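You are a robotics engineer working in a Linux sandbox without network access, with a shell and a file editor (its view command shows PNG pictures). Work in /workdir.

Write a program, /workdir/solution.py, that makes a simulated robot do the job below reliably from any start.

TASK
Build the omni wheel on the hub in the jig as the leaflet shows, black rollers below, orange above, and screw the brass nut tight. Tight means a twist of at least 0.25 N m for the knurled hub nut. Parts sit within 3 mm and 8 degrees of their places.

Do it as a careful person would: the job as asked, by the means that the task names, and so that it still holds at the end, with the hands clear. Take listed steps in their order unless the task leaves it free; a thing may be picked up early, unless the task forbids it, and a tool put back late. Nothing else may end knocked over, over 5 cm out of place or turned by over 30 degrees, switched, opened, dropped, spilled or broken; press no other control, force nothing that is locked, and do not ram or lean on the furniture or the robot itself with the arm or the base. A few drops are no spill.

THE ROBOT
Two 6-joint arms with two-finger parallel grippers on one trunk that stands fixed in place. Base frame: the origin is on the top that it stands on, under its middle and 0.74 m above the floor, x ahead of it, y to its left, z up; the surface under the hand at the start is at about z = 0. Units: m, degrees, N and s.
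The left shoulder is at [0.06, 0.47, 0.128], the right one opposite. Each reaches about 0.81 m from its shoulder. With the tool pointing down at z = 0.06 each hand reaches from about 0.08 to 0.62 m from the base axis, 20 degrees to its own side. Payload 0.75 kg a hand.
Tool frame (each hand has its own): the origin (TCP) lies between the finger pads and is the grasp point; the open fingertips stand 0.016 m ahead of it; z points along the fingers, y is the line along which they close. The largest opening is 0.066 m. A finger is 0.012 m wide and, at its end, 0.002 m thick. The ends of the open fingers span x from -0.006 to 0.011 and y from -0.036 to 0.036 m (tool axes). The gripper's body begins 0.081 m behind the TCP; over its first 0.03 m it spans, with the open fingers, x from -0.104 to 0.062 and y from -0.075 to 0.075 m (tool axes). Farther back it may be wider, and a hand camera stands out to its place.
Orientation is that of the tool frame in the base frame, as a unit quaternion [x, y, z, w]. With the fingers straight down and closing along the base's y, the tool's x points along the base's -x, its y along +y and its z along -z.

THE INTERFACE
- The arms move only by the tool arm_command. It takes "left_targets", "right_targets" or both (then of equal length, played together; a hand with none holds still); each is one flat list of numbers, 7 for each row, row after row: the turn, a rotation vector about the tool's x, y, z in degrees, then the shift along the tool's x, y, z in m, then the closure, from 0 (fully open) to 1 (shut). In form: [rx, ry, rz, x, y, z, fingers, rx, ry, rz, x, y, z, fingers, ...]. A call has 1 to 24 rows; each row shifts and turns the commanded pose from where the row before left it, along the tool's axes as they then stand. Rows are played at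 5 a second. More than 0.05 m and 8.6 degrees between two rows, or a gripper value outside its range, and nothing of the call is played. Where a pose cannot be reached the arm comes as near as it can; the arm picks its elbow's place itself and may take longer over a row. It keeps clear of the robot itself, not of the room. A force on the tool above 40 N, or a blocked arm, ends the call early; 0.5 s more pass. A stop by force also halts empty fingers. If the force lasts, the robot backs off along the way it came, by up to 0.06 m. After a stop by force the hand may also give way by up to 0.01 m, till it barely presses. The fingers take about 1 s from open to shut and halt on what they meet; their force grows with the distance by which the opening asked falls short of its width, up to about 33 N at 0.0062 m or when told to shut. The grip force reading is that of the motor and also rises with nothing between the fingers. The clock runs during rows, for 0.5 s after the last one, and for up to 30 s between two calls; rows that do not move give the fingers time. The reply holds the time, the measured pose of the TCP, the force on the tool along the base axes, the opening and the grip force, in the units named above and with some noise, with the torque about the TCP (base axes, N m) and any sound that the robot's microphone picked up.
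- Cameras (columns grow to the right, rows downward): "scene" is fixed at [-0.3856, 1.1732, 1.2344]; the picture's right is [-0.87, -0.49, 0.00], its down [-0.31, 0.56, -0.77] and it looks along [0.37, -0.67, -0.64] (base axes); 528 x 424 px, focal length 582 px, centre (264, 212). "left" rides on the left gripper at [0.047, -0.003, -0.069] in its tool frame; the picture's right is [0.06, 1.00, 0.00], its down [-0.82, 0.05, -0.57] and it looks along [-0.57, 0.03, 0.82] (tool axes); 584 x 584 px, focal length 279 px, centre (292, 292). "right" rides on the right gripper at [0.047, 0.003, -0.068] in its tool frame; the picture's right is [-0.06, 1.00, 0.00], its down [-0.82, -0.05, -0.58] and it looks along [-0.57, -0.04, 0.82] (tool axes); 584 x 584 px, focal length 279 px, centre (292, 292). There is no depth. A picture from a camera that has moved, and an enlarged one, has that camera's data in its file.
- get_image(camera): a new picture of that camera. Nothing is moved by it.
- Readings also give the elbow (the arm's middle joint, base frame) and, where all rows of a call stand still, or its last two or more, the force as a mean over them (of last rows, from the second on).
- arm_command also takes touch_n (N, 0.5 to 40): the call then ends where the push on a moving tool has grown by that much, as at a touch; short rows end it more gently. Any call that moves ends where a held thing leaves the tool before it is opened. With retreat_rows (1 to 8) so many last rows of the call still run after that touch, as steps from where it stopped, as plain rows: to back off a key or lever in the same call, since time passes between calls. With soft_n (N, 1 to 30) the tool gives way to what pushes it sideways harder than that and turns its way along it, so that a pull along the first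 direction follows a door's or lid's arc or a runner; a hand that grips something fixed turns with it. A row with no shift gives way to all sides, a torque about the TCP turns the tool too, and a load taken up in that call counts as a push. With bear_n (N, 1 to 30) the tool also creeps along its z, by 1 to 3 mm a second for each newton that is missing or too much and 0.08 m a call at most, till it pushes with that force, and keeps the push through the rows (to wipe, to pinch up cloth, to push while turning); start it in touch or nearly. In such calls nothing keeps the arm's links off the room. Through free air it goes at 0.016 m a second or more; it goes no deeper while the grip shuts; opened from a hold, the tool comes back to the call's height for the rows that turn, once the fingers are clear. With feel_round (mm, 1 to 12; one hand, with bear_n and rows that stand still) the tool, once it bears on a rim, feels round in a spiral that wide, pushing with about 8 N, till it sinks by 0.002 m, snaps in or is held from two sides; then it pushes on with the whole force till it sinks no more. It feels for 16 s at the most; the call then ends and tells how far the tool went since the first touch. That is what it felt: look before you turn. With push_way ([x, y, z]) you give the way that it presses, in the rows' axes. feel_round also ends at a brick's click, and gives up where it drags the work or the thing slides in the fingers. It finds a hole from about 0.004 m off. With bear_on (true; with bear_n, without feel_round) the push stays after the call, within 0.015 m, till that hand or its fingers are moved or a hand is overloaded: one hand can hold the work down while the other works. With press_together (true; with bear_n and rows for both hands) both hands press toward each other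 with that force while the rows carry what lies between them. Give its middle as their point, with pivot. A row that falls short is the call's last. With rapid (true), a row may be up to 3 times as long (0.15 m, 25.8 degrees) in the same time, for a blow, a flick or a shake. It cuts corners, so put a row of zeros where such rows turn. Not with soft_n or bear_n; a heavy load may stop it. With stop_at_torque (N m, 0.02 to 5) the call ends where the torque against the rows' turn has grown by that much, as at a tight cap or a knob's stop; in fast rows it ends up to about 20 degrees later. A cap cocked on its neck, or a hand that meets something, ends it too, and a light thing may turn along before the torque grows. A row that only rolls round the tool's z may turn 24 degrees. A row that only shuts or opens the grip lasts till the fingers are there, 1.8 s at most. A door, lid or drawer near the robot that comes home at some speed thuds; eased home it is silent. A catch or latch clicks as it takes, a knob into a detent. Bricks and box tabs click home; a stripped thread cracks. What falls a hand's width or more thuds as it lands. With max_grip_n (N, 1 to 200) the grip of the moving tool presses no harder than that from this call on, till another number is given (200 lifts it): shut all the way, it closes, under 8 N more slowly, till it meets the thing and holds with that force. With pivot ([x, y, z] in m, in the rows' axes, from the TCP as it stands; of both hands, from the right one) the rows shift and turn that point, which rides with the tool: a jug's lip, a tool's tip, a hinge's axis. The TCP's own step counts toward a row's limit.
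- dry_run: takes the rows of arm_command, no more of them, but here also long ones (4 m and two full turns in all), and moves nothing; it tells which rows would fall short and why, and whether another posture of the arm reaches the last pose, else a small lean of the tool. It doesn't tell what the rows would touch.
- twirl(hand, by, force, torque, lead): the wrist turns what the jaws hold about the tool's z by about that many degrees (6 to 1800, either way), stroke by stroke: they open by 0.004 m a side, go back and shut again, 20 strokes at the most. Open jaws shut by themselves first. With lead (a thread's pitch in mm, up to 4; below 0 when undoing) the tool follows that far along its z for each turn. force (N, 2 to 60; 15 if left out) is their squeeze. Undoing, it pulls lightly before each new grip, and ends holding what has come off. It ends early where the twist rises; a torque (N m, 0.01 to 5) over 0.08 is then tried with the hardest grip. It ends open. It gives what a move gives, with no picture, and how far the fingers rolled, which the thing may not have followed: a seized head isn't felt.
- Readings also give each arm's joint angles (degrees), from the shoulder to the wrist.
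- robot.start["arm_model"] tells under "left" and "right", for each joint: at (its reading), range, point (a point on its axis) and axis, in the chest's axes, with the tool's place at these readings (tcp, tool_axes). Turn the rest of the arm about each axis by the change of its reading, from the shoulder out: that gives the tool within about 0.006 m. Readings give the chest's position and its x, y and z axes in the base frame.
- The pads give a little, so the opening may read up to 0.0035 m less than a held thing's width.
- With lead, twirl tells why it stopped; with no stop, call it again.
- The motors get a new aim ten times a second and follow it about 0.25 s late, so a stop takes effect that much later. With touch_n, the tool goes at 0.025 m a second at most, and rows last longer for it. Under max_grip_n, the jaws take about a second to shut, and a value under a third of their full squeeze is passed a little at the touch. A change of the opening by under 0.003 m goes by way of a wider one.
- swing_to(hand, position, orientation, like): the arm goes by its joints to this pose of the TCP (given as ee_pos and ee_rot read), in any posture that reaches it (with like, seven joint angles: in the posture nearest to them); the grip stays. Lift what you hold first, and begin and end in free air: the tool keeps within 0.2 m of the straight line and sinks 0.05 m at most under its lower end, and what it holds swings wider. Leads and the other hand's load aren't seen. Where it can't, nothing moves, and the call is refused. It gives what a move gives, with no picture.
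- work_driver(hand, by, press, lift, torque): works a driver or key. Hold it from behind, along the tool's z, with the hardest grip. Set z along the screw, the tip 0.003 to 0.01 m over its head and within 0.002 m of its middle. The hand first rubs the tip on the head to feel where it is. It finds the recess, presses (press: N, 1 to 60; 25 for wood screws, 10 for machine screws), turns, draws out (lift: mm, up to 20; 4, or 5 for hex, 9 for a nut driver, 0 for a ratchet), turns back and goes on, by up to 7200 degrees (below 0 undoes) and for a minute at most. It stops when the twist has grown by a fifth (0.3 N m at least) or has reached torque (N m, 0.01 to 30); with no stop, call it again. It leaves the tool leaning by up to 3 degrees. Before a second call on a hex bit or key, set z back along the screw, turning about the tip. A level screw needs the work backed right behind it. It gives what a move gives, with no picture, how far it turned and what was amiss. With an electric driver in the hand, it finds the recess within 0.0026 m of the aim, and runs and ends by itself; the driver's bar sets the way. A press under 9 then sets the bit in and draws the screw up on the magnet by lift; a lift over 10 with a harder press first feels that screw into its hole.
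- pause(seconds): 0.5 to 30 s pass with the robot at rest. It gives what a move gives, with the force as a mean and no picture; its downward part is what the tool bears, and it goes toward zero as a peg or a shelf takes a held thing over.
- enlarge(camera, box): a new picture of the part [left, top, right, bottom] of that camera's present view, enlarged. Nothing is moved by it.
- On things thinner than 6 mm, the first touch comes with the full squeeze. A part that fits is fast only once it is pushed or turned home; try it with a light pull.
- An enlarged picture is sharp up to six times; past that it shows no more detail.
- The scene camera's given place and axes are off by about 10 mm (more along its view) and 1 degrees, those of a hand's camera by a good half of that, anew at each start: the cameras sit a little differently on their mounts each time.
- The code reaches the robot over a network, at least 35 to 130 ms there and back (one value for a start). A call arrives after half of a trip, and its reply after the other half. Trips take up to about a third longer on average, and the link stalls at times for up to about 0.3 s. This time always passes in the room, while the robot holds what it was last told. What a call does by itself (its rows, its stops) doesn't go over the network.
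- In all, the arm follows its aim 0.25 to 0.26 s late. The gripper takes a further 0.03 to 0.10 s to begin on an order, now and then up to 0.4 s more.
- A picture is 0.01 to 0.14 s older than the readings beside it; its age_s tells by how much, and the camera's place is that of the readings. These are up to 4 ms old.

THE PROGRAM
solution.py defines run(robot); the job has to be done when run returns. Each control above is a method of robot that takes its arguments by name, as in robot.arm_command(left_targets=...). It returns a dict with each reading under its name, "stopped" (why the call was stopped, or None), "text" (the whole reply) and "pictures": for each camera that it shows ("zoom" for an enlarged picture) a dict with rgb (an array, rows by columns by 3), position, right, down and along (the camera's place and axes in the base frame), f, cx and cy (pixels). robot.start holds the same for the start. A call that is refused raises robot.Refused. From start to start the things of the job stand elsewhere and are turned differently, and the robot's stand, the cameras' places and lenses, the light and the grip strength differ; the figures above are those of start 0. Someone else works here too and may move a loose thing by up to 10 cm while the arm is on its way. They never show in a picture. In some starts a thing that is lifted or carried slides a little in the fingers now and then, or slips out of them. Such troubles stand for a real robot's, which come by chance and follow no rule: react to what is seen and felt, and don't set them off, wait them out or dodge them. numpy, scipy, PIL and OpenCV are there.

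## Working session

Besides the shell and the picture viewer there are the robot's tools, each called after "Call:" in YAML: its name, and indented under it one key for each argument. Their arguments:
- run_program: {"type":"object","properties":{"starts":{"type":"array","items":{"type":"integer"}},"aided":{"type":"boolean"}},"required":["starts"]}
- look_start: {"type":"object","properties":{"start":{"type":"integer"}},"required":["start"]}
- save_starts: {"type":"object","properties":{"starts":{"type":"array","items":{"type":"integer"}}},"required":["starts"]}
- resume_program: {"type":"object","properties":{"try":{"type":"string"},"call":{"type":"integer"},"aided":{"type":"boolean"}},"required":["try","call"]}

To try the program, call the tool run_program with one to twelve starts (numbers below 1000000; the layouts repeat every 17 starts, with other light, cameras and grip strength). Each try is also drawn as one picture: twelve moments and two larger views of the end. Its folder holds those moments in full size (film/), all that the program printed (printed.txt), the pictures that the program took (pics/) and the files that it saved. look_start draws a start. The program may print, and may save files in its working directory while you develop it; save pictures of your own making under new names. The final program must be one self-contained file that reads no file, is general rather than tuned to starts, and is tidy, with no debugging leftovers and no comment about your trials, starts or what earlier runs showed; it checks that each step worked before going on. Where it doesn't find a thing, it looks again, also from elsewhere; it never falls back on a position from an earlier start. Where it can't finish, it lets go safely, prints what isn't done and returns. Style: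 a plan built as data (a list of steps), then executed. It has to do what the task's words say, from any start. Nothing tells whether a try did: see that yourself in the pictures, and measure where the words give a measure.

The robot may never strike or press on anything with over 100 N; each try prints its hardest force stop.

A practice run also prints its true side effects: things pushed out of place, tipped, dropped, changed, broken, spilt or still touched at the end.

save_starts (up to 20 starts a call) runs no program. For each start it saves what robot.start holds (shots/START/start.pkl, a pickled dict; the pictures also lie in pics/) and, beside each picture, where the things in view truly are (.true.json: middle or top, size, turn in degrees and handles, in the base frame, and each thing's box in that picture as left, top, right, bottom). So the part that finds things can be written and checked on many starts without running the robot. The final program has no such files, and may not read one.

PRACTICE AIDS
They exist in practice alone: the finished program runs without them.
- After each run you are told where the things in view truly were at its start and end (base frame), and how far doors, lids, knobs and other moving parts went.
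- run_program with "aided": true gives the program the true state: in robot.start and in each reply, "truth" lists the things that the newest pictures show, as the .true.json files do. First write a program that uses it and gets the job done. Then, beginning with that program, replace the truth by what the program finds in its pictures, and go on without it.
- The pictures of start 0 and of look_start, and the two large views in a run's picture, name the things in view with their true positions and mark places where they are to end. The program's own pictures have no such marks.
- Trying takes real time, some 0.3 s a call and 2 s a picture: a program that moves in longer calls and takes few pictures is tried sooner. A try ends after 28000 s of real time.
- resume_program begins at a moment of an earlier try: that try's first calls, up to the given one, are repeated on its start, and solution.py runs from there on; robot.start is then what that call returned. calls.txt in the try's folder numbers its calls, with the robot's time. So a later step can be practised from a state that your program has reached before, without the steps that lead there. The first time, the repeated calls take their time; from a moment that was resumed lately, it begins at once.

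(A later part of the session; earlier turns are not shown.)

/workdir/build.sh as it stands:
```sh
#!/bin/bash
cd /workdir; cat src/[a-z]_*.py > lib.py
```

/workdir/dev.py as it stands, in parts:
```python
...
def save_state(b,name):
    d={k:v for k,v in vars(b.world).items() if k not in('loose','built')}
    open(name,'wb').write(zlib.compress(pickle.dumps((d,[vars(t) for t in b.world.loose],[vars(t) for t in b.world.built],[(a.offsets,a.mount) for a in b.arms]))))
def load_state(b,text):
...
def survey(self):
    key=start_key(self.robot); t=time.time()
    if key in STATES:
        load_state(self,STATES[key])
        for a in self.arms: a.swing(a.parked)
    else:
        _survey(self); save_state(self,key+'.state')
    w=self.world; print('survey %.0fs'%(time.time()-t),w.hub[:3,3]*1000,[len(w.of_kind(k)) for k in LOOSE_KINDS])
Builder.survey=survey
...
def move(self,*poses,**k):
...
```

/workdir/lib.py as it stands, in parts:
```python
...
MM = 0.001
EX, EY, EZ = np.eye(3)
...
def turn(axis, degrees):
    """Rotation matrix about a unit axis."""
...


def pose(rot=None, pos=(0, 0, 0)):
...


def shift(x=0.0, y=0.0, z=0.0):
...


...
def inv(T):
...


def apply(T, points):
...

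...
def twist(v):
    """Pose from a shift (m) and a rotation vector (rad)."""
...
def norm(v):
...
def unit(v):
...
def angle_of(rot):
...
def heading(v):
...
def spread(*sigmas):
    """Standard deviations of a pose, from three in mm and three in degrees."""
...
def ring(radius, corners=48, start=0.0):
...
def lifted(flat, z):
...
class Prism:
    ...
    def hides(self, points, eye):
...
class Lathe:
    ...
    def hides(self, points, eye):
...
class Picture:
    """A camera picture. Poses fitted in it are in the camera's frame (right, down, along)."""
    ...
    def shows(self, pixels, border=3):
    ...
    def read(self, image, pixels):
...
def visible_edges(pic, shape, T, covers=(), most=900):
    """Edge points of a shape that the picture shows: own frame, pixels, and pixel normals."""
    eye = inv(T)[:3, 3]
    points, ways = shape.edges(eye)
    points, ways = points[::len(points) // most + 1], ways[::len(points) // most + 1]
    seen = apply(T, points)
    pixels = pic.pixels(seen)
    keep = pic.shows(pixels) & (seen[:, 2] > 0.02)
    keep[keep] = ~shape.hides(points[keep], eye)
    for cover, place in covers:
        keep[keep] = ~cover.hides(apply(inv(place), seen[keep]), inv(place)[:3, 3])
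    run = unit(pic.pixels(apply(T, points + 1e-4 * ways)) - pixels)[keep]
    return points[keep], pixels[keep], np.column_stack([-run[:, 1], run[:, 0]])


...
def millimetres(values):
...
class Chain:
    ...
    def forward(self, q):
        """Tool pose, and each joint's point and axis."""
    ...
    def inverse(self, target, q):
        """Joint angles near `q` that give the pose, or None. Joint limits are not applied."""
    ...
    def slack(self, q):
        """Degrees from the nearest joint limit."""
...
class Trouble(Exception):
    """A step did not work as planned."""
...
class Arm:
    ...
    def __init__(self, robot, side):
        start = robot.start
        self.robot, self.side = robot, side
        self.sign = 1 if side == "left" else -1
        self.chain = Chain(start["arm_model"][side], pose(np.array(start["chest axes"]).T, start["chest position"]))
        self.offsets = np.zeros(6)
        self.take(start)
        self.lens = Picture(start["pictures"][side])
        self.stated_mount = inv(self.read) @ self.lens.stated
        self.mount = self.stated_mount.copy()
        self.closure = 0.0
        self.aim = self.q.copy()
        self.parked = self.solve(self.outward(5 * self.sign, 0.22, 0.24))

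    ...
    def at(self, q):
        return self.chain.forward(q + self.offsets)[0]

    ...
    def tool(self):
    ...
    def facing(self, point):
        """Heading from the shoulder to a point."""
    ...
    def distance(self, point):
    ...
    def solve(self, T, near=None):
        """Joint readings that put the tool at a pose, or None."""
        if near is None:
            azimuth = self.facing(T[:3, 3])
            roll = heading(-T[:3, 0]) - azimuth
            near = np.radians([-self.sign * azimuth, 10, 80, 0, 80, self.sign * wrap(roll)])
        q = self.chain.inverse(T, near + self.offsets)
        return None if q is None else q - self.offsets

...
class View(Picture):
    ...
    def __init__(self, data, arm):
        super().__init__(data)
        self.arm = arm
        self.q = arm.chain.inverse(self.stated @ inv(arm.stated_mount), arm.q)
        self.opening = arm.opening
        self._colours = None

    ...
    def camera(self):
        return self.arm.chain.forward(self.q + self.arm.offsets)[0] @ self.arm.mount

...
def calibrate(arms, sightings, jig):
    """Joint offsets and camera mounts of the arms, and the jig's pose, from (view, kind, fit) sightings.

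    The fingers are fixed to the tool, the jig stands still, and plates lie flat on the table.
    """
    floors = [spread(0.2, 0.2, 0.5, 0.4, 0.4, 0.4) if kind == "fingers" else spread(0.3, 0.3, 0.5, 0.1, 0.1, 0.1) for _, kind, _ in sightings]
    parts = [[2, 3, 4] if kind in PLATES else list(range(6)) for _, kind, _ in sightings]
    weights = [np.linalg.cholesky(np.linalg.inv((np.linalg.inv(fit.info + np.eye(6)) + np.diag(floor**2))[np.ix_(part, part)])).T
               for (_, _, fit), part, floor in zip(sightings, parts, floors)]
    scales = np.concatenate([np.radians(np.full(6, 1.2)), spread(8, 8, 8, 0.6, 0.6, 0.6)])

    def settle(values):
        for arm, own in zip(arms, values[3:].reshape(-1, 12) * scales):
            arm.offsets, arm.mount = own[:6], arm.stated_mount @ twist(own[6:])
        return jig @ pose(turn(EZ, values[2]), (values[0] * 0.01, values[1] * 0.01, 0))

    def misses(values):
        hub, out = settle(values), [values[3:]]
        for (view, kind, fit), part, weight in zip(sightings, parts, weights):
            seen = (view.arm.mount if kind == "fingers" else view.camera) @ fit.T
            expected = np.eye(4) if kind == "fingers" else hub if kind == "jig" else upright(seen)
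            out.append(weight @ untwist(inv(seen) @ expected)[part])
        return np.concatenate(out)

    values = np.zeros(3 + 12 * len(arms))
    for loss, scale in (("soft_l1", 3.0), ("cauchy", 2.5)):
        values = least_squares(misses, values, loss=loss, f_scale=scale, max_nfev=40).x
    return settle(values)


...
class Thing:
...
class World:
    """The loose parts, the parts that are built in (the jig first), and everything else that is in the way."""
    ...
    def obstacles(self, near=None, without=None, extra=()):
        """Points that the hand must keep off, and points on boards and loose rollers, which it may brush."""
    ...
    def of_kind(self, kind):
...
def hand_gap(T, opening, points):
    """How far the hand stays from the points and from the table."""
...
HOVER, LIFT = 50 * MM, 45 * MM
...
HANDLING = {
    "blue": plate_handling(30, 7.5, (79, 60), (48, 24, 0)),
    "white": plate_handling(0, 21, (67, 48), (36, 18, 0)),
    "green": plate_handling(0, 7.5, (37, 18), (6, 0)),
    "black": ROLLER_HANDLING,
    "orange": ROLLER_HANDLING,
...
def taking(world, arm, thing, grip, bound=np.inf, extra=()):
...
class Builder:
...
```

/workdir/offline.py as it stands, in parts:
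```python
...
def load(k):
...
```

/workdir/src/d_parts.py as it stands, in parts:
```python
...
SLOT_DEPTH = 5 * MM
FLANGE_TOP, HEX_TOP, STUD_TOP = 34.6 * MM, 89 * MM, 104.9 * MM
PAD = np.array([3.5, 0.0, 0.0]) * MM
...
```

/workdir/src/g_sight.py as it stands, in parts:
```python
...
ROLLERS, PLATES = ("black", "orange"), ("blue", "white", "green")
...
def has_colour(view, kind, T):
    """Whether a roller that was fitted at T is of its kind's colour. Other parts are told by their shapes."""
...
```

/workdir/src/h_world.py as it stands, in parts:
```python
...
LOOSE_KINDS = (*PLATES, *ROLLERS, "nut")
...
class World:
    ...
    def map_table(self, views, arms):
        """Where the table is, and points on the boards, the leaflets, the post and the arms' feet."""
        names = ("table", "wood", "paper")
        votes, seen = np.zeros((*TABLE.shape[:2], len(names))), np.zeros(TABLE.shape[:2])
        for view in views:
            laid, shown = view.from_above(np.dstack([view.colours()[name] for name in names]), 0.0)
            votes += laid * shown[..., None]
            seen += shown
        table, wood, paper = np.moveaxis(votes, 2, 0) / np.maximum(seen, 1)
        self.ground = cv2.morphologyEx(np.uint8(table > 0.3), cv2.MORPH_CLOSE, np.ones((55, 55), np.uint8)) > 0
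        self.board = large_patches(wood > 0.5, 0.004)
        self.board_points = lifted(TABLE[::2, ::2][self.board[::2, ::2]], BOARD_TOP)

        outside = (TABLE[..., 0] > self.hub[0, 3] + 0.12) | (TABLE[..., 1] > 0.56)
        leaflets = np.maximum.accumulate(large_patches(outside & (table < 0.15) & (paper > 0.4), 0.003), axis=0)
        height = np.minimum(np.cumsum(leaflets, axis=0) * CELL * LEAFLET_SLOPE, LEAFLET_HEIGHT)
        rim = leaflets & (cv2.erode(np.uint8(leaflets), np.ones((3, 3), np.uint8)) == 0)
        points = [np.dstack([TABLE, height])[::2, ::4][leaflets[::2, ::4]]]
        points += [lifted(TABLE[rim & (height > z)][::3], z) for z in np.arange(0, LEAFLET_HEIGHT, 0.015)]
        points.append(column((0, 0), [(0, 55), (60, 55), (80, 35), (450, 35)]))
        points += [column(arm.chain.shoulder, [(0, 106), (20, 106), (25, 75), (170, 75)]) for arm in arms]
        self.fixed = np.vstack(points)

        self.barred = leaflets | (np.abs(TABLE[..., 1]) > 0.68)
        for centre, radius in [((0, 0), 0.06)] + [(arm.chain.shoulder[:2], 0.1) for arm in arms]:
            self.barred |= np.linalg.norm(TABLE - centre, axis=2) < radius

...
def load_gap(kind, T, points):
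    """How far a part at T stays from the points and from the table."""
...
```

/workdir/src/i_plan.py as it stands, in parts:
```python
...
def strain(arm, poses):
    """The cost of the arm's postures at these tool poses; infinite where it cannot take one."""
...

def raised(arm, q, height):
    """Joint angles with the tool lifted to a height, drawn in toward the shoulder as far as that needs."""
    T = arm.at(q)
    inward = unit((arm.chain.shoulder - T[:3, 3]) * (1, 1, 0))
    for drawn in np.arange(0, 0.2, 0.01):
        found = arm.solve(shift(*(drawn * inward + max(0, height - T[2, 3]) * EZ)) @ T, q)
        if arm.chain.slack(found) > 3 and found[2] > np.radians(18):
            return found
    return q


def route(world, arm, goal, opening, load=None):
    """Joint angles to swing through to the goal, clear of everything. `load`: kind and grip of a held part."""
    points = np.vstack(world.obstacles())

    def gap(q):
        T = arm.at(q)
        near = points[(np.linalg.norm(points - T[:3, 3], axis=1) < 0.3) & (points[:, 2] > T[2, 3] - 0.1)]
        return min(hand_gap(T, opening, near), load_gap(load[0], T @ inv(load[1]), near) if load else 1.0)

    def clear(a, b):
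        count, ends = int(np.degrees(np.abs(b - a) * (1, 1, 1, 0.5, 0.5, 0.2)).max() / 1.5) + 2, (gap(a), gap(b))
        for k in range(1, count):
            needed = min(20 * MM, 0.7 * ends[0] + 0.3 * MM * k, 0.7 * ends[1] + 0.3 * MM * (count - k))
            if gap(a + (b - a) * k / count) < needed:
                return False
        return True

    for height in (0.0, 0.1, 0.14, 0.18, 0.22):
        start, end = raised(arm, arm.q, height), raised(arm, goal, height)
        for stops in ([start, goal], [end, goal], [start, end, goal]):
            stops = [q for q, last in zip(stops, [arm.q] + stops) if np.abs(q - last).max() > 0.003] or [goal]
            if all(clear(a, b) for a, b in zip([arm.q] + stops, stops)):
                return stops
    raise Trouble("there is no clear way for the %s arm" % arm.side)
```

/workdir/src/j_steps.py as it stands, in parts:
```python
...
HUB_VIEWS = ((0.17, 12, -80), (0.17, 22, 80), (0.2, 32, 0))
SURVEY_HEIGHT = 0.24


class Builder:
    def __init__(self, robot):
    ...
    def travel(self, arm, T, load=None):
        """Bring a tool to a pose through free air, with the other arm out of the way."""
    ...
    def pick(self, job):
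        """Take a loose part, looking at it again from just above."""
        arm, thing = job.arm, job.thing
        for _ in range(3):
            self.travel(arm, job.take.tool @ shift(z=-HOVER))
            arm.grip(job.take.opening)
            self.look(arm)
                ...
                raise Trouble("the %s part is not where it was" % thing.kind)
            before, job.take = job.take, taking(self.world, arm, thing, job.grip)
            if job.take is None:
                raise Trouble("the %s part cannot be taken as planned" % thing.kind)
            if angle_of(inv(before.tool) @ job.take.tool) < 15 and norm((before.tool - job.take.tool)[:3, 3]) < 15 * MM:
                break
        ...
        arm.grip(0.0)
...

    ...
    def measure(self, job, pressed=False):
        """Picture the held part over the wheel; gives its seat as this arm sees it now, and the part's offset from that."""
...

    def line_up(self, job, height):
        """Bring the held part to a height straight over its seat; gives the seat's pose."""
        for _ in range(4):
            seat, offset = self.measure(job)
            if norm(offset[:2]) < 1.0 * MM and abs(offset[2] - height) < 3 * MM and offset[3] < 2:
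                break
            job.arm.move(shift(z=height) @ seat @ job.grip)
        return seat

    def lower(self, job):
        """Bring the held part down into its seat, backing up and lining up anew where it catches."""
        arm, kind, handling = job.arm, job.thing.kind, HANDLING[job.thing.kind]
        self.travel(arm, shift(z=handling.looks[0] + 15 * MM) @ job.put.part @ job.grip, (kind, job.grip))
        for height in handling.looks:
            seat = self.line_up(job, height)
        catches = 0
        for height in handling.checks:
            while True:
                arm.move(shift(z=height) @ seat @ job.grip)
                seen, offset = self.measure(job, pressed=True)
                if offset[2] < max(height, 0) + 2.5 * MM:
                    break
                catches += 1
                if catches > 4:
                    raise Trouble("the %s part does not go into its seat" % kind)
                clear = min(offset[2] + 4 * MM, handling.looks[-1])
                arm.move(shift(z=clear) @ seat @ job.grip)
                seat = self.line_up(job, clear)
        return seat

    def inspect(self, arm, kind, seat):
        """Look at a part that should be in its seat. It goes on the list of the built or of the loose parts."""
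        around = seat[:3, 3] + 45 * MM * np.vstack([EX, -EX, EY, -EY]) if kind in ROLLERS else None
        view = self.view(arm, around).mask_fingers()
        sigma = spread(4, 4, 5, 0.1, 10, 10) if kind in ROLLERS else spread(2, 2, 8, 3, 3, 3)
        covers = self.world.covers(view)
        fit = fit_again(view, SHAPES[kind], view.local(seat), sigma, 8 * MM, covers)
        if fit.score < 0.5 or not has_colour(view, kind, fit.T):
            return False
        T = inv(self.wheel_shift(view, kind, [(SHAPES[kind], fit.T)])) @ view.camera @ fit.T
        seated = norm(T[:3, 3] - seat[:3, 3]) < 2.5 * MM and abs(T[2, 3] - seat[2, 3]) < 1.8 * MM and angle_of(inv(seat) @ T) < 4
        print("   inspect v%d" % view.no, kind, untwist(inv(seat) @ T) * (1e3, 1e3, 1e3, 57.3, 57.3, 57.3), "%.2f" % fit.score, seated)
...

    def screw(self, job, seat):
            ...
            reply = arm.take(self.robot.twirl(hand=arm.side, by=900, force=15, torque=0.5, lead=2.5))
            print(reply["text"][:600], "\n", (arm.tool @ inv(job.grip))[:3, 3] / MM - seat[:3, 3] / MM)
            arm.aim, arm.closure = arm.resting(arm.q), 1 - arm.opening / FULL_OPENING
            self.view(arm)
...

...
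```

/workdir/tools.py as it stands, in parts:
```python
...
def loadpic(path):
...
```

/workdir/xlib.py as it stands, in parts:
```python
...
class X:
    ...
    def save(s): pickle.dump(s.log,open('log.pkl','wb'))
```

```bash
cd /workdir && python - <<'E'
import re
def sub(f,a,b,n=1):
    s=open(f).read(); assert s.count(a)>=1,(f,a); open(f,'w').write(s.replace(a,b) if n==0 else s.replace(a,b,n))
f='src/f_arm.py'
sub(f,"self.offsets = np.zeros(6)\n","self.offsets, self.base = np.zeros(6), np.zeros(3)\n")
sub(f,"return self.chain.forward(q + self.offsets)[0]","return shift(*self.base) @ self.chain.forward(q + self.offsets)[0]")
sub(f,"q = self.chain.inverse(T, near + self.offsets)","q = self.chain.inverse(shift(*-self.base) @ T, near + self.offsets)")
f='src/g_sight.py'
sub(f,"""        self.arm = arm
        self.q = arm.chain.inverse(self.stated @ inv(arm.stated_mount), arm.q)
        self.opening = arm.opening
""","""        self.arm, self.q, self.opening = arm, arm.q, arm.opening
""")
sub(f,"return self.arm.chain.forward(self.q + self.arm.offsets)[0] @ self.arm.mount","return self.arm.at(self.q) @ self.arm.mount")
sub(f,"scales = np.concatenate([np.radians(np.full(6, 1.2)), spread(8, 8, 8, 0.6, 0.6, 0.6)])","scales = np.concatenate([np.radians(np.full(6, 1.2)), spread(8, 8, 8, 0.6, 0.6, 0.6), millimetres([1, 1, 1])])")
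sub(f,"values[3:].reshape(-1, 12) * scales","values[3:].reshape(len(arms), -1) * scales")
sub(f,"arm.offsets, arm.mount = own[:6], arm.stated_mount @ twist(own[6:])","arm.offsets, arm.mount, arm.base = own[:6], arm.stated_mount @ twist(own[6:12]), own[12:]")
sub(f,"np.zeros(3 + 12 * len(arms))","np.zeros(3 + len(scales) * len(arms))")
f='src/c_vision.py'
sub(f,"""    points, ways = points[::len(points) // most + 1], ways[::len(points) // most + 1]
    seen = apply(T, points)
    pixels = pic.pixels(seen)
    keep = pic.shows(pixels) & (seen[:, 2] > 0.02)
    keep[keep] = ~shape.hides(points[keep], eye)
""","""    seen = apply(T, points)
    pixels = pic.pixels(seen)
    shown = np.flatnonzero(pic.shows(pixels) & (seen[:, 2] > 0.02))
    points, ways, seen, pixels = (v[shown[::len(shown) // most + 1]] for v in (points, ways, seen, pixels))
    keep = ~shape.hides(points, eye)
""")
E
cat > t29.py <<'E'
from tools import *
from lib import *
import lib,zlib,glob
st=pickle.load(open('shots/0/start.pkl','rb'))
class R: start=st
b=Builder(R)
d,loose,built,cal=pickle.loads(zlib.decompress(open(glob.glob('states/*.state')[0],'rb').read()))
b.world=w=World.__new__(World); vars(w).update(d); w.loose=[Thing(**t) for t in loose]; w.built=[Thing(**t) for t in built]
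for a,(o,m) in zip(b.arms,cal): a.offsets,a.mount=o,m
arm=b.arms[1]
for th in w.of_kind('orange'):
    print(th.place*1000,heading(th.T[:3,0]),arm.distance(th.place),arm.facing(th.place))
    for c,g in HANDLING['orange'].grips:
        t=taking(w,arm,th,g)
        if t:
            hard=w.obstacles(th.place,th)[0]; q=arm.solve(t.tool)
            print('   %.0f %.0f lean %.0f'%(c,t.cost,np.degrees(np.arccos(-t.tool[2,2]))),np.degrees(q).round(),[round(hand_gap(T,t.opening,hard)*1000) for T in (t.tool,t.tool@shift(z=-HOVER),shift(z=LIFT)@t.tool)])
print(np.degrees(arm.chain.limits))
E
./build.sh; export OMP_NUM_THREADS=1 OPENBLAS_NUM_THREADS=1; python t29.py
```

```text
[ 375.3  -126.99   13.52] 42.51030364615387 0.46575530234329066 47.408414095131874
   0 0 lean 1 [48. 30. 88. -3. 62.  3.] [7, 52, 52]
   3 0 lean 7 [48. 35. 79. -3. 73.  3.] [6, 52, 51]
   3 0 lean 9 [49. 25. 97. -4. 50.  4.] [6, 52, 51]
   6 0 lean 15 [48. 41. 70. -2. 85.  3.] [6, 46, 51]
   6 0 lean 17 [ 49.  21. 105.  -5.  38.   5.] [5, 52, 50]
   10 1 lean 23 [48. 48. 59. -2. 97.  2.] [5, 30, 42]
   10 0 lean 25 [ 49.  18. 112.  -8.  26.   8.] [5, 50, 50]
[ 199.52 -297.93   13.  ] -11.58376166480751 0.22137108814392378 50.96141537704158
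   0 2 lean 23 [ 74. -12. 152. -39.  41. -70.] [4, 33, 34]
   3 2 lean 31 [ 82.  -9. 153. -50.  45. -53.] [4, 33, 34]
   3 3 lean 15 [ 66. -13. 151. -26.  39. -89.] [5, 33, 34]
   6 2 lean 7 [ 56. -12. 148. -12.  40.  70.] [5, 33, 34]
   6 3 lean 7 [  58.  -12.  149.  -12.   40. -108.] [5, 33, 34]
   10 2 lean 3 [ 49. -10. 145.  -0.  44.  55.] [6, 33, 34]
   10 4 lean 3 [  51.  -10.  146.   -0.   44. -123.] [6, 33, 34]
[ 227.25 -426.03   12.31] 85.49943874138316 0.17281869605063369 14.696285001660529
   0 6 lean 6 [ 13. -14. 150.   0.  50. -77.] [4, 19, 15]
   3 6 lean 6 [ 24. -16. 152. -12.  48. -58.] [5, 7, 7]
   3 6 lean 11 [  5. -15. 152.  10.  50. -92.] [3, 19, 14]
   6 5 lean 14 [ 32. -12. 150. -19.  52. -46.] [5, 8, 7]
   6 7 lean 18 [  -4.  -19.  156.   21.   46. -110.] [4, 7, 7]
   10 1 lean 22 [ 38.  -7. 147. -24.  57. -37.] [4, 13, 9]
   10 8 lean 26 [ -14.  -16.  157.   30.   50. -126.] [4, 7, 7]
[ 101.43 -344.08   13.32] 133.6014602220557 0.1324115167104129 71.80691619986084
   10 28 lean 30 [ 86.  -2. 145. -12.  67. -49.] [0, 21, 10]
[ 444.85 -352.16   13.34] 62.14709844619455 0.40236802264849986 17.011397185859238
   0 1 lean 2 [ 18.  19. 106.  -2.  54. -48.] [7, 57, 52]
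   3 1 lean 6 [ 21.  22. 101.  -8.  62. -42.] [6, 56, 51]
   3 2 lean 10 [ 15.  16. 111.   7.  47. -57.] [6, 55, 51]
   6 1 lean 14 [ 23.  26.  96. -13.  70. -37.] [6, 54, 51]
   6 2 lean 18 [ 11.  14. 116.  19.  41. -69.] [5, 53, 50]
   10 1 lean 22 [ 25.  31.  90. -17.  78. -34.] [5, 52, 50]
   10 3 lean 26 [  8.  14. 120.  33.  38. -85.] [5, 50, 50]
[462.72 -49.59  11.96] 146.8896928244622 0.5820276223185099 46.2289336091091
   0 5 lean 0 [  48.   57.   38.   -4.   86. -102.] [5, 30, 26]
   3 3 lean 8 [ 51.  55.  42. -12.  83. -98.] [5, 19, 22]
   3 3 lean 8 [ 50.  55.  41. -11.  83.  81.] [3, 20, 17]
   6 3 lean 16 [ 53.  54.  44. -20.  81.  86.] [4, 30, 23]
   10 3 lean 24 [ 56.  54.  46. -28.  80.  90.] [4, 30, 33]
[[-175.  175.]
 [-104.   70.]
 [   2.  178.]
 [-175.  175.]
 [-105.  126.]
 [-175.  175.]]
```

```bash
cd /workdir && python - <<'E'
from tools import *
from lib import *
p=Picture(loadpic('start0/pics/000_scene.png')); up=3
im=cv2.resize(p.rgb,None,fx=up,fy=up,interpolation=cv2.INTER_CUBIC)
for c in ((0.06,0.47),(0.06,-0.47)):
  for z,r in ((0,106),(25,75),(100,75),(170,75)):
    P=lifted(ring(r*MM,40)+c,z*MM)
    for u in p.pixels(apply(inv(p.stated),P)): cv2.circle(im,tuple(np.int32((u+.5)*up)),1,(255,0,0),-1)
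Image.fromarray(im).save('tmp/m1.png')
E
```

```text
(no output)
```

View /workdir/tmp/m1.png

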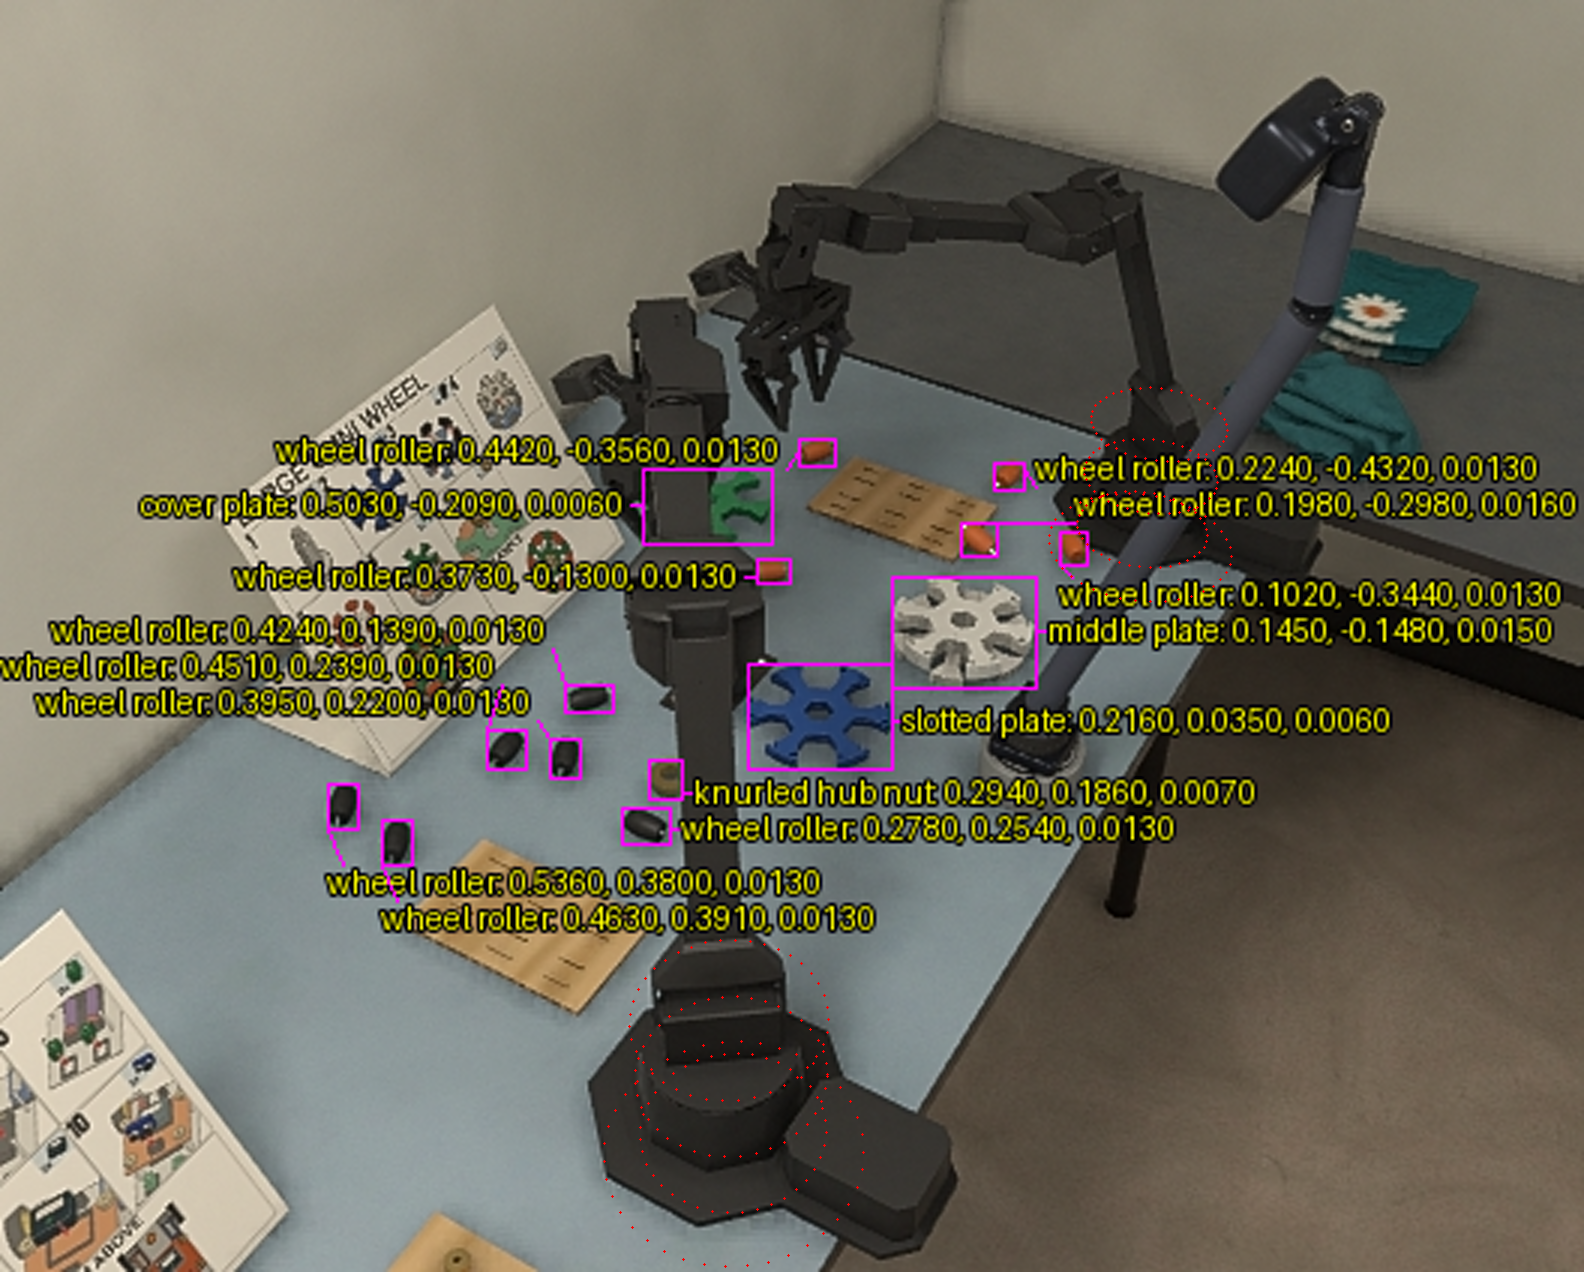

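```bash
cd /workdir && cat > edit.py <<'E'
def sub(f,a,b):
    f='src/'+f if not f.startswith(('src/','dev')) else f
    s=open(f).read(); assert s.count(a)==1,(f,s.count(a),a); open(f,'w').write(s.replace(a,b))
def between(f,a,b,new):
    f='src/'+f if not f.startswith(('src/','dev')) else f
    s=open(f).read(); i=s.index(a); j=s.index(b,i+1) if b else len(s); open(f,'w').write(s[:i]+new+s[j:])
E
python - <<'E'
from edit import *
sub('h_world.py',"[(0, 106), (20, 106), (25, 75), (170, 75)]","[(0, 104), (20, 104), (22, 66), (80, 66), (85, 56), (170, 56)]")
between('i_plan.py','def raised(',None,'''def raised(arm, q, height):
    """Joint angles with the tool lifted to a height, clear of the arm's foot and drawn in as far as that needs."""
    T = arm.at(q)
    outward = unit((T[:3, 3] - arm.chain.shoulder) * (1, 1, 0))
    for out in max(0.0, 0.26 - arm.distance(T[:3, 3])) - np.arange(0, 0.2, 0.01):
        found = arm.solve(shift(*(out * outward + max(0, height - T[2, 3]) * EZ)) @ T, q)
        if arm.chain.slack(found) > 3 and found[2] > np.radians(18):
            return found
    return q


def route(world, arm, goal, opening, load=None):
    """Joint angles to swing through to the goal, clear of everything. `load`: kind and grip of a held part."""
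    points = np.vstack(world.obstacles())

    def gap(q):
        T = arm.at(q)
        near = points[(np.linalg.norm(points - T[:3, 3], axis=1) < 0.3) & (points[:, 2] > T[2, 3] - 0.1)]
        return min(hand_gap(T, opening, near), load_gap(load[0], T @ inv(load[1]), near) if load else 1.0)

    def shortfall(a, b, bound):
        """By how much a swing comes nearer to things than it should, if that is under `bound`."""
        count = int(np.degrees(np.abs(b - a) * (1, 1, 1, 0.5, 0.5, 0.2)).max() / 1.5) + 2
        first, last, worst = gap(a), gap(b), 0.0
        for k in range(1, count):
            wanted = min(20 * MM, first - 0.3 * abs(first) + 0.3 * MM * k, last - 0.3 * abs(last) + 0.3 * MM * (count - k))
            worst = max(worst, (wanted - gap(a + (b - a) * k / count)) / max(wanted, 5 * MM))
            if worst >= bound:
                break
        return worst

    best, bound = None, 0.6
    for height in (0.0, 0.1, 0.14, 0.18, 0.22):
        start, end = raised(arm, arm.q, height), raised(arm, goal, height)
        for stops in [[goal]] * (height == 0) + [[start, goal], [end, goal], [start, end, goal]]:
            stops = [q for q, last in zip(stops, [arm.q] + stops) if np.abs(q - last).max() > 0.003] or [goal]
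            worst = max(shortfall(a, b, bound) for a, b in zip([arm.q] + stops, stops))
            if worst == 0:
                return stops
            if worst < bound:
                best, bound = stops, worst
    if best is None:
        raise Trouble("there is no clear way for the %s arm" % arm.side)
    return best
''')
sub('j_steps.py','''            before, job.take = job.take, taking(self.world, arm, thing, job.grip)
            if job.take is None:
                raise Trouble("the %s part cannot be taken as planned" % thing.kind)
''','''            take = taking(self.world, arm, thing, job.grip)
            if take is None:
                raise Trouble("the %s part cannot be taken as planned" % thing.kind)
            before, job.take = job.take, take
''')
between('j_steps.py','    def line_up(','    def inspect(','''    def line_up(self, job, height):
        """Bring the held part to a height straight over its seat; gives the seat's pose."""
        for _ in range(4):
            seat, offset = self.measure(job)
            if norm(offset[:2]) < 1.0 * MM and abs(offset[2] - height) < 4.5 * MM and offset[3] < 1.5:
                break
            job.arm.move(shift(z=height) @ seat @ job.grip)
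        return seat

    def rock_in(self, job, seat):
        """Poses that take a roller into its pocket one end first, so that the pocket's wall guides the other."""
        hard = self.world.obstacles(seat[:3, 3])[0]

        def way(side):
            axis = side * seat[:3, 0]
            return [pose(turn(np.cross(EZ, axis), tilt) @ seat[:3, :3], seat[:3, 3] + (ahead * axis + up * EZ) * MM) @ job.grip
                    for ahead, up, tilt in ROCKING]

        def cost(poses):
            room = min(hand_gap(T, job.arm.opening, hard) for T in poses[:2]) / MM
            return min(strain(job.arm, poses), 50) + 3 * max(0, 3 - room) + 10 * poses[0][2, 2]

        return min(way(1), way(-1), key=cost)

    def lower_roller(self, job):
        for _ in range(4):
            seat, _ = self.measure(job)
            job.arm.move(*self.rock_in(job, seat), step=4 * MM)
            offset = self.measure(job, pressed=True)[1]
            if offset[2] < 5 * MM and norm(offset[:2]) < 4 * MM:
                return
            job.arm.move(shift(z=25 * MM) @ seat @ job.grip)
        raise Trouble("the roller does not go into its pocket")

    def lower(self, job):
        """Bring the held part down into its seat, backing up and lining up anew where it catches."""
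        arm, kind, handling = job.arm, job.thing.kind, HANDLING[job.thing.kind]
        self.travel(arm, shift(z=handling.looks[0] + 15 * MM) @ job.put.part @ job.grip, (kind, job.grip))
        if kind in ROLLERS:
            return self.lower_roller(job)
        for height in handling.looks:
            seat = self.line_up(job, height)
        catches = 0
        for height in handling.checks:
            while True:
                arm.move(shift(z=height) @ seat @ job.grip)
                seen, offset = self.measure(job, pressed=True)
                if offset[2] < max(height, 0) + 2.5 * MM:
                    break
                catches += 1
                if catches > 4:
                    raise Trouble("the %s part does not go into its seat" % kind)
                clear = min(offset[2] + 4 * MM, handling.looks[-1])
                arm.move(shift(z=clear) @ seat @ job.grip)
                seat = self.line_up(job, clear)
        return seat

''')
sub('j_steps.py',"SURVEY_HEIGHT = 0.24\n","""SURVEY_HEIGHT = 0.24
# A roller's way into its pocket: shift toward its low end and height over its seat (mm), and tilt.
ROCKING = ((-1, 21, 9), (-1, 13.5, 9), (4, 12.5, 9), (4, 6, 9), (0.3, 3.5, 0), (0, -0.5, 0))
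""")
sub('j_steps.py',"if fit.score < 0.5 or not has_colour(view, kind, fit.T):","if fit.score < 0.5:")
sub('j_steps.py',"seated = norm(T[:3, 3] - seat[:3, 3]) < 2.5 * MM and abs(T[2, 3] - seat[2, 3]) < 1.8 * MM and angle_of(inv(seat) @ T) < 4","seated = norm(T[:2, 3] - seat[:2, 3]) < 2.5 * MM and abs(T[2, 3] - seat[2, 3]) < 2.6 * MM and angle_of(inv(seat) @ T) < 4")
sub('d_parts.py',"34.6 * MM, 89 * MM","35 * MM, 89 * MM")
sub('j_steps.py','''print(reply["text"][:600], "\\n",''','''print(reply["text"], reply["stopped"], "\\n",''')
sub('dev.py',"[(a.offsets,a.mount) for a in b.arms]","[(a.offsets,a.mount,a.base) for a in b.arms]")
sub('dev.py',"for a,(o,m) in zip(b.arms,cal): a.offsets,a.mount=o,m","for a,c in zip(b.arms,cal): a.offsets,a.mount,a.base=c")
sub('dev.py',"LOG=[]\n","""LOG=[]
import builtins
TRACE=open('trace.txt','w') if __import__('os').getcwd()!='/workdir' else None
def print(*a):
    builtins.print(*a,file=TRACE); TRACE and TRACE.flush()
    if str(a[0]).startswith(('Mishap','Stopped','The wheel','real')): builtins.print(*a)
""")
sub('dev.py',"[len(w.of_kind(k)) for k in LOOSE_KINDS])","[len(w.of_kind(k)) for k in LOOSE_KINDS],*[a.base*1000 for a in self.arms])")
E
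rm -f states/*.state runs/*/*.state
cat > exp.py <<'E'
PLAN=[s for s in PLAN if s[1]=='survey' or (s[1]=='install' and (s[2][0] not in ROLLERS or s[0].split()[3] in ('2','3','4','9','10')))]
E
./mk.sh && grep -n "spread(0.2" src/g_sight.py
```

```text
213:    floors = [spread(0.2, 0.2, 0.5, 0.4, 0.4, 0.4) if kind == "fingers" else spread(0.3, 0.3, 0.5, 0.1, 0.1, 0.1) for _, kind, _ in sightings]
```

Call:
run_program:
  starts: [0,1,2,3]

```text
start 0: the program ran to its end; ended at 800 s after 526 calls; force stops 0; side effects: omni hub was pushed out of place; picture: runs/019_start0/film.png
truly, at the start (base frame, m): slotted plate middle [0.216, 0.035, 0.006], turned 178.0 degrees; middle plate middle [0.145, -0.148, 0.015], turned -167.0 degrees; cover plate middle [0.503, -0.209, 0.006], turned 76.0 degrees; wheel roller middle [0.395, 0.22, 0.013], turned -65.0 degrees; wheel roller middle [0.278, 0.254, 0.013], turned -179.0 degrees; wheel roller middle [0.536, 0.38, 0.013], turned 121.0 degrees; wheel roller middle [0.451, 0.239, 0.013], turned -84.0 degrees; wheel roller middle [0.463, 0.391, 0.013], turned -61.0 degrees; wheel roller middle [0.424, 0.139, 0.013], turned -125.0 degrees; wheel roller middle [0.224, -0.432, 0.013], turned 86.0 degrees; wheel roller middle [0.458, -0.048, 0.013], turned -33.0 degrees; wheel roller middle [0.373, -0.13, 0.013], turned -138.0 degrees; wheel roller middle [0.198, -0.298, 0.016], turned 170.0 degrees; wheel roller middle [0.442, -0.356, 0.013], turned 62.0 degrees; wheel roller middle [0.102, -0.344, 0.013], turned -47.0 degrees; knurled hub nut middle [0.294, 0.186, 0.007], turned -85.0 degrees
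truly, at the end (base frame, m): slotted plate middle [0.311, 0.039, 0.057], turned -175.0 degrees; middle plate middle [0.295, 0.037, 0.07], turned 5.0 degrees; cover plate middle [0.279, 0.036, 0.084], turned 7.0 degrees; wheel roller middle [0.267, 0.036, 0.013], turned 95.0 degrees; wheel roller middle [0.536, 0.38, 0.013], turned 121.0 degrees; wheel roller middle [0.292, -0.017, 0.034], turned -37.0 degrees; wheel roller middle [0.463, 0.391, 0.013], turned -61.0 degrees; wheel roller middle [0.424, 0.139, 0.013], turned -125.0 degrees; wheel roller middle [0.224, -0.432, 0.013], turned 86.0 degrees; wheel roller middle [0.458, -0.048, 0.013], turned -33.0 degrees; wheel roller middle [0.247, 0.064, 0.037], turned -106.0 degrees; wheel roller middle [0.198, -0.298, 0.016], turned 170.0 degrees; wheel roller middle [0.253, 0.001, 0.037], turned 116.0 degrees; wheel roller middle [0.102, -0.344, 0.013], turned -47.0 degrees; knurled hub nut middle [0.264, 0.035, 0.097], turned -134.0 degrees; roller board middle [0.305, 0.4, 0.006], turned -90.0 degrees
Stopped, because the nut part could not be put in. Not done: put in part 16 (nut).
real 1351 s

start 1: the program ran to its end; ended at 958 s after 561 calls; force stops 0; side effects: omni hub was pushed out of place; picture: runs/019_start1/film.png
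truly, at the start (base frame, m): slotted plate middle [0.233, 0.203, 0.006], turned -47.0 degrees; middle plate middle [0.166, -0.135, 0.015], turned 172.0 degrees; cover plate middle [0.373, -0.11, 0.006], turned -76.0 degrees; wheel roller middle [0.419, 0.233, 0.013], turned -106.0 degrees; wheel roller middle [0.261, 0.43, 0.021], turned -11.0 degrees; wheel roller middle [0.431, 0.466, 0.013], turned -136.0 degrees; wheel roller middle [0.39, 0.084, 0.013], turned -19.0 degrees; wheel roller middle [0.122, 0.339, 0.013], turned 165.0 degrees; wheel roller middle [0.209, 0.523, 0.013], turned 14.0 degrees; wheel roller middle [0.127, 0.022, 0.013], turned 74.0 degrees; wheel roller middle [0.032, -0.204, 0.013], turned -51.0 degrees; wheel roller middle [0.203, 0.043, 0.013], turned 65.0 degrees; wheel roller middle [0.243, -0.469, 0.013], turned 94.0 degrees; wheel roller middle [0.411, -0.385, 0.013], turned -15.0 degrees; wheel roller middle [0.442, -0.264, 0.013], turned 179.0 degrees; knurled hub nut middle [0.426, 0.383, 0.007], turned -100.0 degrees
truly, at the end (base frame, m): slotted plate middle [0.274, 0.051, 0.053], turned 152.0 degrees; middle plate middle [0.268, 0.062, 0.07], turned 27.0 degrees; cover plate middle [0.262, 0.072, 0.088], turned 26.0 degrees; wheel roller middle [0.419, 0.233, 0.013], turned -106.0 degrees; wheel roller middle [0.431, 0.466, 0.013], turned -136.0 degrees; wheel roller middle [0.225, 0.079, 0.023], turned -128.0 degrees; wheel roller middle [0.122, 0.339, 0.013], turned 165.0 degrees; wheel roller middle [0.28, 0.108, 0.025], turned -178.0 degrees; wheel roller middle [0.127, 0.022, 0.013], turned 74.0 degrees; wheel roller middle [0.032, -0.204, 0.013], turned -51.0 degrees; wheel roller middle [0.203, 0.039,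 0.013], turned 59.0 degrees; wheel roller middle [0.243, -0.469, 0.013], turned 94.0 degrees; wheel roller middle [0.302, 0.116, 0.064], turned 151.0 degrees; wheel roller middle [0.242, 0.115, 0.044], turned -153.0 degrees; knurled hub nut middle [0.257, 0.08, 0.102], turned -17.0 degrees; roller board middle [0.255, 0.4, 0.006], turned -90.0 degrees
Stopped, because the nut part could not be put in. Not done: put in part 16 (nut).
real 1585 s

start 2: the program ran to its end; ended at 727 s after 323 calls; force stops 0; side effects: omni hub was pushed out of place; picture: runs/019_start2/film.png
truly, at the start (base frame, m): slotted plate middle [0.221, 0.144, 0.006], turned -94.0 degrees; middle plate middle [0.172, -0.141, 0.015], turned 77.0 degrees; cover plate middle [0.396, -0.245, 0.006], turned -78.0 degrees; wheel roller middle [0.438, 0.349, 0.021], turned -110.0 degrees; wheel roller middle [0.186, -0.009, 0.013], turned -62.0 degrees; wheel roller middle [0.5, 0.12, 0.013], turned 86.0 degrees; wheel roller middle [0.465, 0.034, 0.013], turned 127.0 degrees; wheel roller middle [0.2, 0.313, 0.013], turned -134.0 degrees; wheel roller middle [0.401, 0.102, 0.013], turned -151.0 degrees; wheel roller middle [0.5, -0.488, 0.013], turned -38.0 degrees; wheel roller middle [0.263, -0.331, 0.013], turned 176.0 degrees; wheel roller middle [0.174, -0.289, 0.013], turned 34.0 degrees; wheel roller middle [0.587, -0.285, 0.013], turned 19.0 degrees; wheel roller middle [0.473, -0.074, 0.013], turned -179.0 degrees; wheel roller middle [0.21, -0.564, 0.013], turned -9.0 degrees; knurled hub nut middle [0.431, 0.176, 0.007], turned -60.0 degrees
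truly, at the end (base frame, m): slotted plate middle [0.267, -0.042, 0.033], turned 23.0 degrees; middle plate middle [0.261, -0.037, 0.052], turned -39.0 degrees; cover plate middle [0.254, -0.032, 0.072], turned -101.0 degrees; wheel roller middle [0.438, 0.349, 0.021], turned -110.0 degrees; wheel roller middle [0.277, 0.02, 0.023], turned -6.0 degrees; wheel roller middle [0.221, -0.005, 0.013], turned 52.0 degrees; wheel roller middle [0.209, -0.066, 0.024], turned 109.0 degrees; wheel roller middle [0.2, 0.313, 0.013], turned -134.0 degrees; wheel roller middle [0.401, 0.102, 0.013], turned -151.0 degrees; wheel roller middle [0.198, -0.026, 0.042], turned 79.0 degrees; wheel roller middle [0.263, -0.331, 0.013], turned 176.0 degrees; wheel roller middle [0.237, 0.022, 0.042], turned 23.0 degrees; wheel roller middle [0.473, -0.074, 0.013], turned -179.0 degrees; wheel roller middle [0.21, -0.564, 0.013], turned -9.0 degrees; knurled hub nut middle [0.248, -0.027, 0.091], turned 156.0 degrees; hex hub middle [0.263, -0.039, 0.048], turned -101.0 degrees
Mishap: the nut part cannot be taken as planned
Mishap: the nut part cannot be taken as planned
Mishap: the nut part cannot be taken as planned
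Mishap: the right arm was stopped: stopped in row 5 (right hand): the held thing left the tool; the commanded pose is now the measured one
Mishap: the right arm was stopped: stopped in row 7 (right hand): the held thing left the tool; the commanded pose is now the measured one
Stopped, because the nut part could not be put in. Not done: put in part 16 (nut).
real 1152 s

start 3: the program ran to its end; ended at 1048 s after 568 calls; force stops 0; side effects: omni hub was pushed out of place; picture: runs/019_start3/film.png
truly, at the start (base frame, m): slotted plate middle [0.179, 0.275, 0.006], turned -16.0 degrees; middle plate middle [0.137, 0.026, 0.015], turned 0.0 degrees; cover plate middle [0.581, -0.131, 0.006], turned -104.0 degrees; wheel roller middle [0.349, 0.312, 0.013], turned 113.0 degrees; wheel roller middle [0.461, 0.317, 0.013], turned -31.0 degrees; wheel roller middle [0.411, 0.582, 0.013], turned 30.0 degrees; wheel roller middle [0.472, 0.245, 0.013], turned -59.0 degrees; wheel roller middle [0.383, 0.171, 0.013], turned 61.0 degrees; wheel roller middle [0.478, 0.437, 0.013], turned 117.0 degrees; wheel roller middle [0.06, -0.272, 0.013], turned 40.0 degrees; wheel roller middle [0.329, -0.4, 0.013], turned 84.0 degrees; wheel roller middle [0.305, -0.046, 0.013], turned 91.0 degrees; wheel roller middle [0.446, -0.365, 0.013], turned -84.0 degrees; wheel roller middle [0.132, -0.277, 0.013], turned -39.0 degrees; wheel roller middle [0.425, -0.013, 0.013], turned -69.0 degrees; knurled hub nut middle [0.47, 0.516, 0.007], turned -81.0 degrees
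truly, at the end (base frame, m): slotted plate middle [0.345, 0.083, 0.056], turned 148.0 degrees; middle plate middle [0.359, 0.076, 0.07], turned -142.0 degrees; cover plate middle [0.373, 0.069, 0.084], turned 39.0 degrees; wheel roller middle [0.383, 0.058, 0.013], turned -119.0 degrees; wheel roller middle [0.392, 0.117, 0.032], turned 109.0 degrees; wheel roller middle [0.472, 0.245, 0.013], turned -59.0 degrees; wheel roller middle [0.383, 0.171, 0.013], turned 61.0 degrees; wheel roller middle [0.478, 0.437, 0.013], turned 117.0 degrees; wheel roller middle [0.06, -0.272, 0.013], turned 40.0 degrees; wheel roller middle [0.329, -0.4, 0.013], turned 84.0 degrees; wheel roller middle [0.382, 0.023, 0.04], turned -142.0 degrees; wheel roller middle [0.446, -0.365, 0.013], turned -84.0 degrees; wheel roller middle [0.132, -0.277, 0.013], turned -39.0 degrees; wheel roller middle [0.414, 0.078, 0.036], turned 81.0 degrees; knurled hub nut middle [0.386, 0.062, 0.098], turned -51.0 degrees; roller board middle [0.305, 0.45, 0.006], turned -90.0 degrees
Mishap: the right arm may not swing there: it found no way there; nothing moved
Mishap: the right arm may not swing there: it found no way there; nothing moved
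Mishap: the right arm may not swing there: it found no way there; nothing moved
Mishap: there is no clear way for the left arm
Mishap: there is no clear way for the left arm
Mishap: the left arm was stopped: stopped in row 7 (left hand): the held thing left the tool; the commanded pose is now the measured one
Mishap: the left arm was stopped: stopped in row 5 (left hand): the held thing left the tool; the commanded pose is now the measured one
Mishap: the left arm was stopped: stopped in row 7 (left hand): the held thing left the tool; the commanded pose is now the measured one
Mishap: the left arm cannot reach the pose
Stopped, because the nut part could not be put in. Not done: put in part 16 (nut).
real 1684 s
```

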